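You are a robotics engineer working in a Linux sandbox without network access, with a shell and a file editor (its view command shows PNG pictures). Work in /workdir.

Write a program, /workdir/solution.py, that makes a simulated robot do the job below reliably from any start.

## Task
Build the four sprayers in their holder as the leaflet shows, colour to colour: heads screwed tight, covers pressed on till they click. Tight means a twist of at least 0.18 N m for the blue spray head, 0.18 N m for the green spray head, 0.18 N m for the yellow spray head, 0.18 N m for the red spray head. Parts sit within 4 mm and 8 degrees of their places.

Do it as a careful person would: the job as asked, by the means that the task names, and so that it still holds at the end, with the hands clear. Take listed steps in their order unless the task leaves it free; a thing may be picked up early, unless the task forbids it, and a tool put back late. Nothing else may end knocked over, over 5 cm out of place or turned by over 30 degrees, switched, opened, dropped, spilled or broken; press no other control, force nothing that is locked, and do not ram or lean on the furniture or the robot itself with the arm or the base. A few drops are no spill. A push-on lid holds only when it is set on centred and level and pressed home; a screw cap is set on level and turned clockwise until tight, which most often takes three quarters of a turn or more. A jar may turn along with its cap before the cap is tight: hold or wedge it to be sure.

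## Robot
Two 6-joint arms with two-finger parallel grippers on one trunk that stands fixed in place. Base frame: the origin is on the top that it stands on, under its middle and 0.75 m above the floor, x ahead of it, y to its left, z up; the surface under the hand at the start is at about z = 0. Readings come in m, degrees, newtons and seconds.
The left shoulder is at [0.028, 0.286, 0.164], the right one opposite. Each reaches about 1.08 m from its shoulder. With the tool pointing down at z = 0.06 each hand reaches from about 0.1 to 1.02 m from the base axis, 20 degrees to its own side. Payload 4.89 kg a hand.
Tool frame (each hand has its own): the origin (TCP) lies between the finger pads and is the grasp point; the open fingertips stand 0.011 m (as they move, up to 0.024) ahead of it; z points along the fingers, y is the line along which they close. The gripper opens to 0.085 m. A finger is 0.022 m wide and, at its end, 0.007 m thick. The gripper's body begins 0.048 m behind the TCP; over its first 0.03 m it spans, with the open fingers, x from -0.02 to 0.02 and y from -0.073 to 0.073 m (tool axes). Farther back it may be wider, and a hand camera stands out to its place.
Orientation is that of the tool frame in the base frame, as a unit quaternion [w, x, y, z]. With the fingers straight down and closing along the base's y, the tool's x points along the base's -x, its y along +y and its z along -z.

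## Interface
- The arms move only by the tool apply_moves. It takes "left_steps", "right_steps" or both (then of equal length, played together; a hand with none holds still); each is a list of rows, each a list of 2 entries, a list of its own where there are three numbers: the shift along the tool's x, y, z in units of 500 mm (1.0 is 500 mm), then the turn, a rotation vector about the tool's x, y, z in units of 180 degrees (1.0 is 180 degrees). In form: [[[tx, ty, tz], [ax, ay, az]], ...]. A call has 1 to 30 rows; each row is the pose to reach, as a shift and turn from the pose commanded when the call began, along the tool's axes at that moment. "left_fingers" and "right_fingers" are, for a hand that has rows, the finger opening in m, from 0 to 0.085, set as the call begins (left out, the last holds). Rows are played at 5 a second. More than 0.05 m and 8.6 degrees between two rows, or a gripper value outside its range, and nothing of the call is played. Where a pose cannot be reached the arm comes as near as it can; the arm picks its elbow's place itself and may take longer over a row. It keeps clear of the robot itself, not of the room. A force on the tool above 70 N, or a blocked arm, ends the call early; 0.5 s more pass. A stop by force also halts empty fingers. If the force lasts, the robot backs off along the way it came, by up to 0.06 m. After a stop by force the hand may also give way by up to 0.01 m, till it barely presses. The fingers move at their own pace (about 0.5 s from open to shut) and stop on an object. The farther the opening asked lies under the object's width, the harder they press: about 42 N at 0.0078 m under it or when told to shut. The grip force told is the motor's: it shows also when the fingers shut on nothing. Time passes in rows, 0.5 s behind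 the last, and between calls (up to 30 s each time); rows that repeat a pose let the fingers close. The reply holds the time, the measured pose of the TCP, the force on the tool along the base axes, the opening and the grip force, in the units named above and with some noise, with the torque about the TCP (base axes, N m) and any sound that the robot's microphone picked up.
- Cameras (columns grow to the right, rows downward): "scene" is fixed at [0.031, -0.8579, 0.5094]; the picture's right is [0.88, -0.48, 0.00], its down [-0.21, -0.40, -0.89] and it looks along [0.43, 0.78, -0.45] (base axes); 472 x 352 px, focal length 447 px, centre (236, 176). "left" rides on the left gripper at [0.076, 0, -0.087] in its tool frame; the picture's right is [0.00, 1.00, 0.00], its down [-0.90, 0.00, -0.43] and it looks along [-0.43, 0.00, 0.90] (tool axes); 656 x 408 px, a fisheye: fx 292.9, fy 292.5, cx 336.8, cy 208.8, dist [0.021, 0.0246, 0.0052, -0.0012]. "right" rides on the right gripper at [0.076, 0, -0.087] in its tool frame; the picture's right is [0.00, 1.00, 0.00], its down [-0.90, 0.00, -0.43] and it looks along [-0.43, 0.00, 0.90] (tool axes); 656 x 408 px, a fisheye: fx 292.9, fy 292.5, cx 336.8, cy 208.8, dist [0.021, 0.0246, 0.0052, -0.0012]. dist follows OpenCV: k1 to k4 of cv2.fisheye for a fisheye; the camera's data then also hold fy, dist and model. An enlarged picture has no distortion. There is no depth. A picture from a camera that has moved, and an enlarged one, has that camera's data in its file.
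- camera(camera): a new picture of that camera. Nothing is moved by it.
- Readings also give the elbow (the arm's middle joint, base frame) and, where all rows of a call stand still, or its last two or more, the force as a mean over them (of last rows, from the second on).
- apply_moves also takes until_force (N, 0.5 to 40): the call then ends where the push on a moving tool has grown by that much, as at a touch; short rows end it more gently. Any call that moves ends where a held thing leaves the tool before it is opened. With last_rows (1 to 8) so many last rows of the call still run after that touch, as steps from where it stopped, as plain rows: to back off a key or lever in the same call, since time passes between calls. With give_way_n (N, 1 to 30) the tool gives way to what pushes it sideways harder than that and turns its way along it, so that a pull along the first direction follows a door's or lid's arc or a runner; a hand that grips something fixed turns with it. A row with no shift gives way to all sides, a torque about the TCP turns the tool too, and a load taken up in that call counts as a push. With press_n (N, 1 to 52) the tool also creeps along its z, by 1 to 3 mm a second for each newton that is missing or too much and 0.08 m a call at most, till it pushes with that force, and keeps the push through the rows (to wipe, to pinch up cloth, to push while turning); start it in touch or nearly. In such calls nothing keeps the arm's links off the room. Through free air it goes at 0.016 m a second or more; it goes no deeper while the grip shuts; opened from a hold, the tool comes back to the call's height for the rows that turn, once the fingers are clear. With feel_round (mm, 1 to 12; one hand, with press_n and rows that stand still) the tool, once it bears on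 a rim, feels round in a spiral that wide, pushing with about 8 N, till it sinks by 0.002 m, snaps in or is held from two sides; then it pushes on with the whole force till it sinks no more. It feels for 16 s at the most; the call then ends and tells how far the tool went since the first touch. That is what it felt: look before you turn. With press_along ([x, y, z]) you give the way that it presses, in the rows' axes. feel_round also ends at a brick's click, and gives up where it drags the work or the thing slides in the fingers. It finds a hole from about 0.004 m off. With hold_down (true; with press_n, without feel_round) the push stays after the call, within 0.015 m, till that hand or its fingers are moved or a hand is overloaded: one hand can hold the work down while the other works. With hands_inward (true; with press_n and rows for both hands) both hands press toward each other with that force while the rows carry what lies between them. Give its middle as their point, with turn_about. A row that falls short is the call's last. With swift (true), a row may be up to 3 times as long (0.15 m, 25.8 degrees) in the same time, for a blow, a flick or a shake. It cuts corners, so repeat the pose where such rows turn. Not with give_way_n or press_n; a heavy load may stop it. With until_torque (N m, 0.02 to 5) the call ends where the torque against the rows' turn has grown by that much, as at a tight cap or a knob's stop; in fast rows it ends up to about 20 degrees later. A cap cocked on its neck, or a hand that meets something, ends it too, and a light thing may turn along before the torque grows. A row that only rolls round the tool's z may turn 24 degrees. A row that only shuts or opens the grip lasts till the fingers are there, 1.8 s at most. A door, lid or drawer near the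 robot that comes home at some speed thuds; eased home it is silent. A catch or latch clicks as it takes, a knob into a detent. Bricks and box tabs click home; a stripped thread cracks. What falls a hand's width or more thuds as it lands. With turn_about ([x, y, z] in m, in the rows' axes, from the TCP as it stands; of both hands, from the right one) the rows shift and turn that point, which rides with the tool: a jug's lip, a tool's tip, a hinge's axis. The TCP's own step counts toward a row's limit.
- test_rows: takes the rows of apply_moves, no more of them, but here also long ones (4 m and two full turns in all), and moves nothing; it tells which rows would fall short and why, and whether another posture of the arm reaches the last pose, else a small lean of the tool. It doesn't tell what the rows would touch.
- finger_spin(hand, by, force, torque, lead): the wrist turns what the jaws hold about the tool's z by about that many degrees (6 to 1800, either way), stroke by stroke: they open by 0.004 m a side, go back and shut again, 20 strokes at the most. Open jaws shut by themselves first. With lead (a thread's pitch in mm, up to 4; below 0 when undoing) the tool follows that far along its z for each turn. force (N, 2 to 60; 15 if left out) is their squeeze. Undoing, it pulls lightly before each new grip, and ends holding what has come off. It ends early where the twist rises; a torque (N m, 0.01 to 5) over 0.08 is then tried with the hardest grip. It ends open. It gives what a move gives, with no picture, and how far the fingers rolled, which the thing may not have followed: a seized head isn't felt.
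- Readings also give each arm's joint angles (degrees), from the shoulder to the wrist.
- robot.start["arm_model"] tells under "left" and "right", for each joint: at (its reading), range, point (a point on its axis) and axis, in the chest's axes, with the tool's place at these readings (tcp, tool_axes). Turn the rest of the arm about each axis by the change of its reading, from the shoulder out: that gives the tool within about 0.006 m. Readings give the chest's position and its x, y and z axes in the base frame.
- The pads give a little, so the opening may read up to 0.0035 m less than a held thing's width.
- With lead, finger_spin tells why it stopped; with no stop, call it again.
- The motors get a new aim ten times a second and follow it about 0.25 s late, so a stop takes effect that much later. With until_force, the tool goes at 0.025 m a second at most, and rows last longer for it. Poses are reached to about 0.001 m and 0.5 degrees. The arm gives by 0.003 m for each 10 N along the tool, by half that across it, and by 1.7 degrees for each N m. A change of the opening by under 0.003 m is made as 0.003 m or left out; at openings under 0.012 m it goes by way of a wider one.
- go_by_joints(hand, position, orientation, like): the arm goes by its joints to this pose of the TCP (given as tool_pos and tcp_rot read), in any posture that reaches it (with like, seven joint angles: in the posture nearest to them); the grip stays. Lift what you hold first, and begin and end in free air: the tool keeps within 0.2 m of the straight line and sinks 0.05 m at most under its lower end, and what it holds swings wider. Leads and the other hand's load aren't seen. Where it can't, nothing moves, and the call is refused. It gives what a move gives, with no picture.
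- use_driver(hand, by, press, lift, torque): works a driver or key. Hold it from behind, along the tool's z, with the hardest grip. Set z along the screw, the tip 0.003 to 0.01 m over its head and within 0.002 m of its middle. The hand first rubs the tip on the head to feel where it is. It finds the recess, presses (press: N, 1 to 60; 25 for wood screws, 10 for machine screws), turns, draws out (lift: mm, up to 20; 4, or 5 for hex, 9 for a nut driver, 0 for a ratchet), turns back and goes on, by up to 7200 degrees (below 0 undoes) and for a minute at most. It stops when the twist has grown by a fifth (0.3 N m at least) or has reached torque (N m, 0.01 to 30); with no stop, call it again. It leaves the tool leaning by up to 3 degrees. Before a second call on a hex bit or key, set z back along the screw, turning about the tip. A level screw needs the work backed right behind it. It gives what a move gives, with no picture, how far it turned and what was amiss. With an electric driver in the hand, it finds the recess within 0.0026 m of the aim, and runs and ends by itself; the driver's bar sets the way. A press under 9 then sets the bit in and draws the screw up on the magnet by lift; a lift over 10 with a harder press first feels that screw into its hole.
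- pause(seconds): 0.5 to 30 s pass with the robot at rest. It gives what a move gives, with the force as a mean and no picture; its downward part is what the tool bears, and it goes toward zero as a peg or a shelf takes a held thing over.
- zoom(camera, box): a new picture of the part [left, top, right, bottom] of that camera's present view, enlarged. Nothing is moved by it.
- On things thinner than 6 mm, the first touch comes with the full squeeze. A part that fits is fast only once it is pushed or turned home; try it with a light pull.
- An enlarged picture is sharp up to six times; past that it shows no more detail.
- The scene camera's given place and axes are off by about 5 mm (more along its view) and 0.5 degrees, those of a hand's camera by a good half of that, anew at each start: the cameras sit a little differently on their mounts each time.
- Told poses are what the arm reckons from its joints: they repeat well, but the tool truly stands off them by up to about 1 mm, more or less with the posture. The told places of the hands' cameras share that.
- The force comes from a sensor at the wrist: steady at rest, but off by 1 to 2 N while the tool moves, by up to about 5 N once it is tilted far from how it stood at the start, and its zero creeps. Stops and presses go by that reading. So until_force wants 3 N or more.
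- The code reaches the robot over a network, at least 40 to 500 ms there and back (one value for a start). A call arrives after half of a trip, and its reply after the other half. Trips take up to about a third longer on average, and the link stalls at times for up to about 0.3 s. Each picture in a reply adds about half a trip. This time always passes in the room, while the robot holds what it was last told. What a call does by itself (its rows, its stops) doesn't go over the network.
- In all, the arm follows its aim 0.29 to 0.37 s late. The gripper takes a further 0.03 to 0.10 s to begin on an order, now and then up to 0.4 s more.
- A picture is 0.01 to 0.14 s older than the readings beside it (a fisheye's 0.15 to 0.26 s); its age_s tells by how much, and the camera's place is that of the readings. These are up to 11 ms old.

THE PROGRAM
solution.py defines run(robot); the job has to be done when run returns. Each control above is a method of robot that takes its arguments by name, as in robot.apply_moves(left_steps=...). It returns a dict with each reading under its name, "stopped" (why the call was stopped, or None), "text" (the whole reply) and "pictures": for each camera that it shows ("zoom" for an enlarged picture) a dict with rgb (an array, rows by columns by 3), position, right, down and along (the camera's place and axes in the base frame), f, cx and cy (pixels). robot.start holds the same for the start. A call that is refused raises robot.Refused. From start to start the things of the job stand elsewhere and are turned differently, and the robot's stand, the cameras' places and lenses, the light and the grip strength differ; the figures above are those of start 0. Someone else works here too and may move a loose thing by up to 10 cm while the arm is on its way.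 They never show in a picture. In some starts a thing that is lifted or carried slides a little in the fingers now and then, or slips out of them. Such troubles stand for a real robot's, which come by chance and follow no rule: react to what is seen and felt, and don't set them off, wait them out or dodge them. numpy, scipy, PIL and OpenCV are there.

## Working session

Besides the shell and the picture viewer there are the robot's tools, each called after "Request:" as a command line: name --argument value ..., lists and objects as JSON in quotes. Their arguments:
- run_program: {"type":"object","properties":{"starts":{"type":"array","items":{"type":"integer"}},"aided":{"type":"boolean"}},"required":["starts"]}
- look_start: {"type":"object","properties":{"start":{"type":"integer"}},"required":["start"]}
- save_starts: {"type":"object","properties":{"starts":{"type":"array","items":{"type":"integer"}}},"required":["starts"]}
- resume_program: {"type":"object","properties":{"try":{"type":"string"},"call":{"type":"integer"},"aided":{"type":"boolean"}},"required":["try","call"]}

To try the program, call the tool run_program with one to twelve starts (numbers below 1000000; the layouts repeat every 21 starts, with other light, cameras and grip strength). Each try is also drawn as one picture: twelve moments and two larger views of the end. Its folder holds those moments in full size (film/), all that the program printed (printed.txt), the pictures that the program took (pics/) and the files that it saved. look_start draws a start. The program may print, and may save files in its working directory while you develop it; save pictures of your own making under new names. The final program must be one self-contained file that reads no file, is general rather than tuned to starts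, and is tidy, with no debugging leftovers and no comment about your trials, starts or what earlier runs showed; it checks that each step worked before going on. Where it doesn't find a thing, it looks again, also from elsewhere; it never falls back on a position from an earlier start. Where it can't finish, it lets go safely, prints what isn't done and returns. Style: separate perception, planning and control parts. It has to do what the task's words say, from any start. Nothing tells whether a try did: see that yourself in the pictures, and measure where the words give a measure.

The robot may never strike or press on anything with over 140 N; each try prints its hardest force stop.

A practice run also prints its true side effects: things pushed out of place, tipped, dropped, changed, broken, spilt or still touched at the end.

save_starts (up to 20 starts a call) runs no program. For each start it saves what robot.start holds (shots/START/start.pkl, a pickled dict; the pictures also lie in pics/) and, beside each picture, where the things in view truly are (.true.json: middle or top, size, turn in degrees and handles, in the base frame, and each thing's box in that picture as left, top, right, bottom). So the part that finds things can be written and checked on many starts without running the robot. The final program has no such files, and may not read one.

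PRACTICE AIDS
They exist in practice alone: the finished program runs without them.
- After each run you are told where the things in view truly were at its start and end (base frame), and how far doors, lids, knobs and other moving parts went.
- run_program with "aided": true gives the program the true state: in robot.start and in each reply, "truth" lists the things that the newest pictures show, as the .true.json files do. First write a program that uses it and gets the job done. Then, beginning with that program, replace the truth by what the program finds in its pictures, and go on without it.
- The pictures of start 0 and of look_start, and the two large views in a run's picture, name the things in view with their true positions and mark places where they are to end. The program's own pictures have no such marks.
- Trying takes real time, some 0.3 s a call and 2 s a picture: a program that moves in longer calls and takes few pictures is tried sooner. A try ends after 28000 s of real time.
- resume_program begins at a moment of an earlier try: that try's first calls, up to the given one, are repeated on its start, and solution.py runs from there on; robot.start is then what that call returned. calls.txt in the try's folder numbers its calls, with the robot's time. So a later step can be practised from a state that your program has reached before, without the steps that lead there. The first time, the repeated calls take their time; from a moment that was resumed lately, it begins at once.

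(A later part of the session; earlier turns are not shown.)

View /workdir/tmp/e275.png

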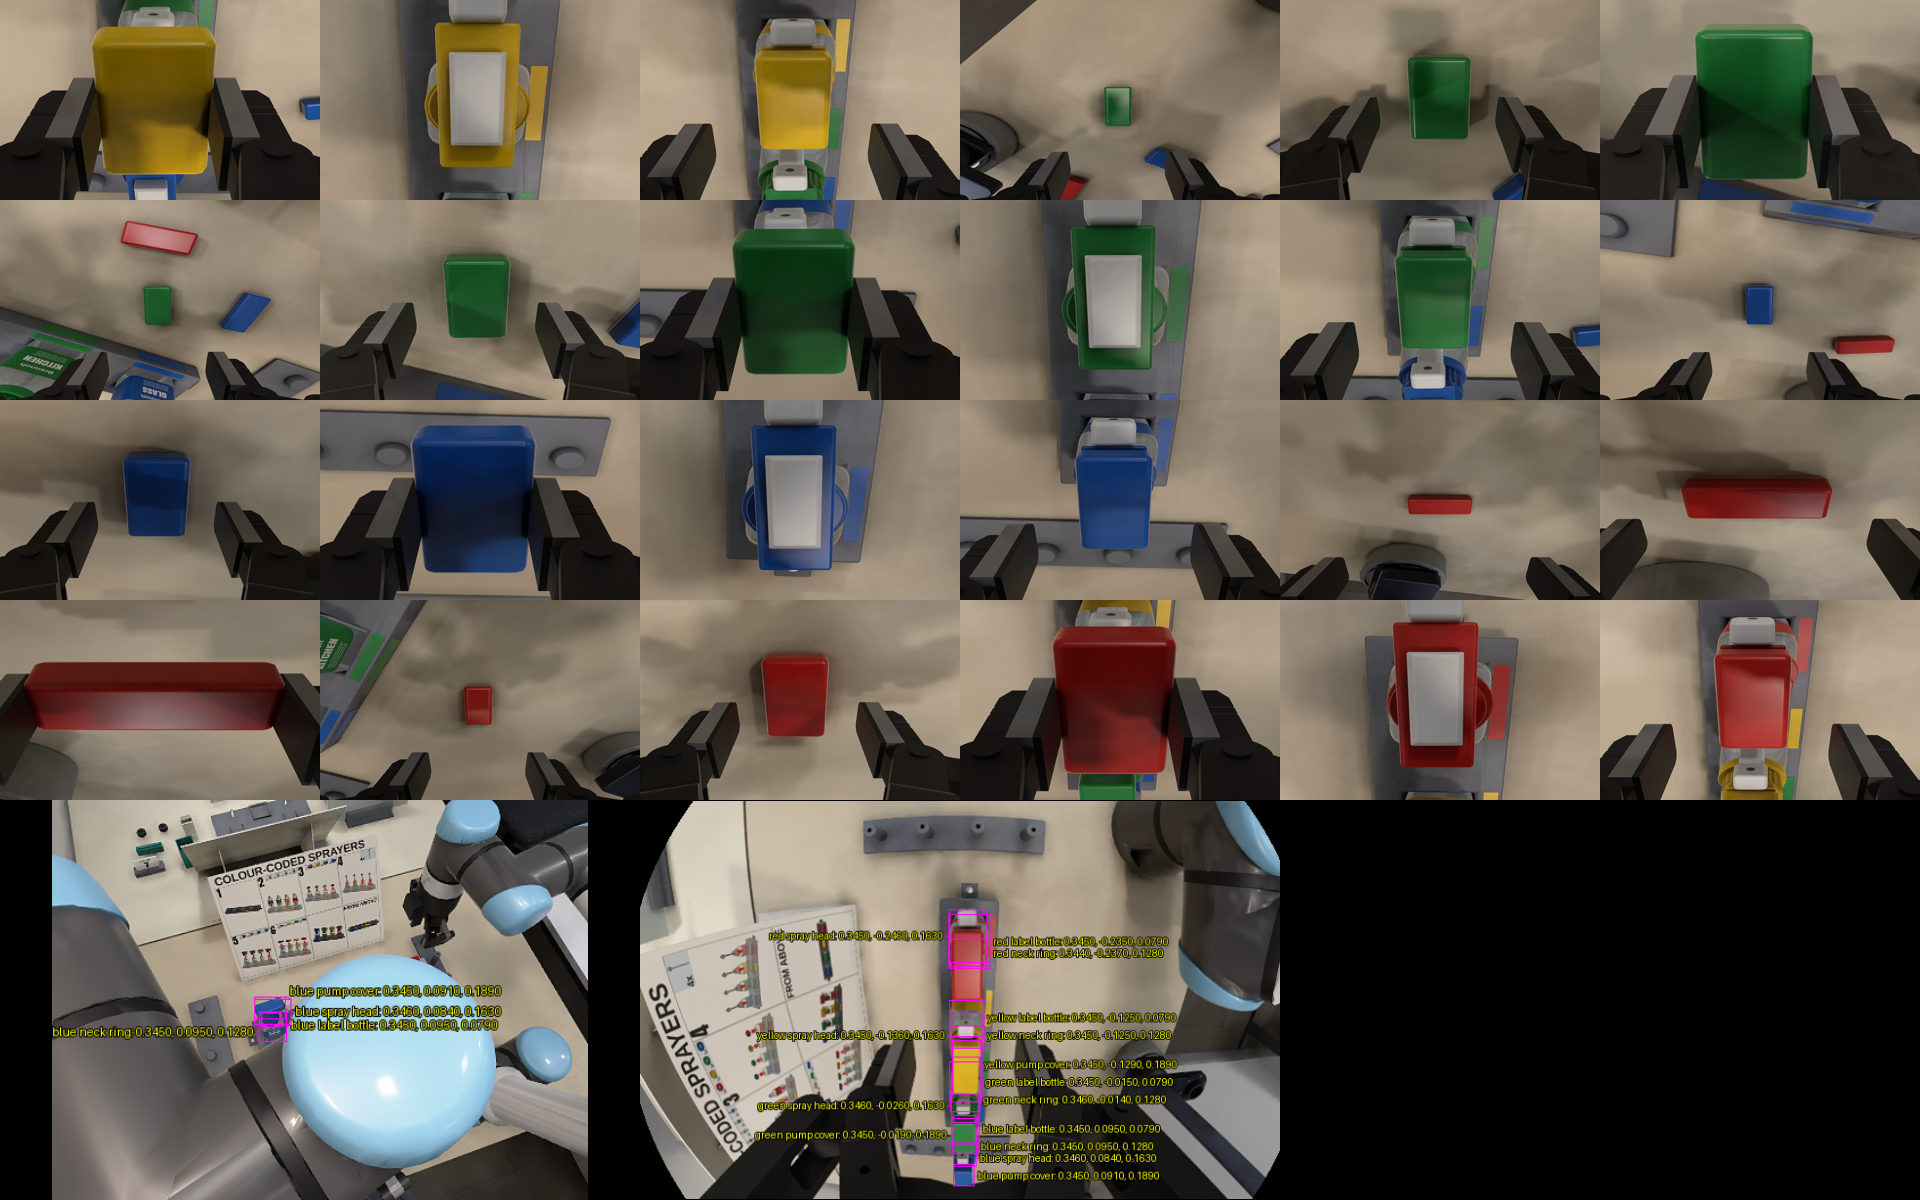

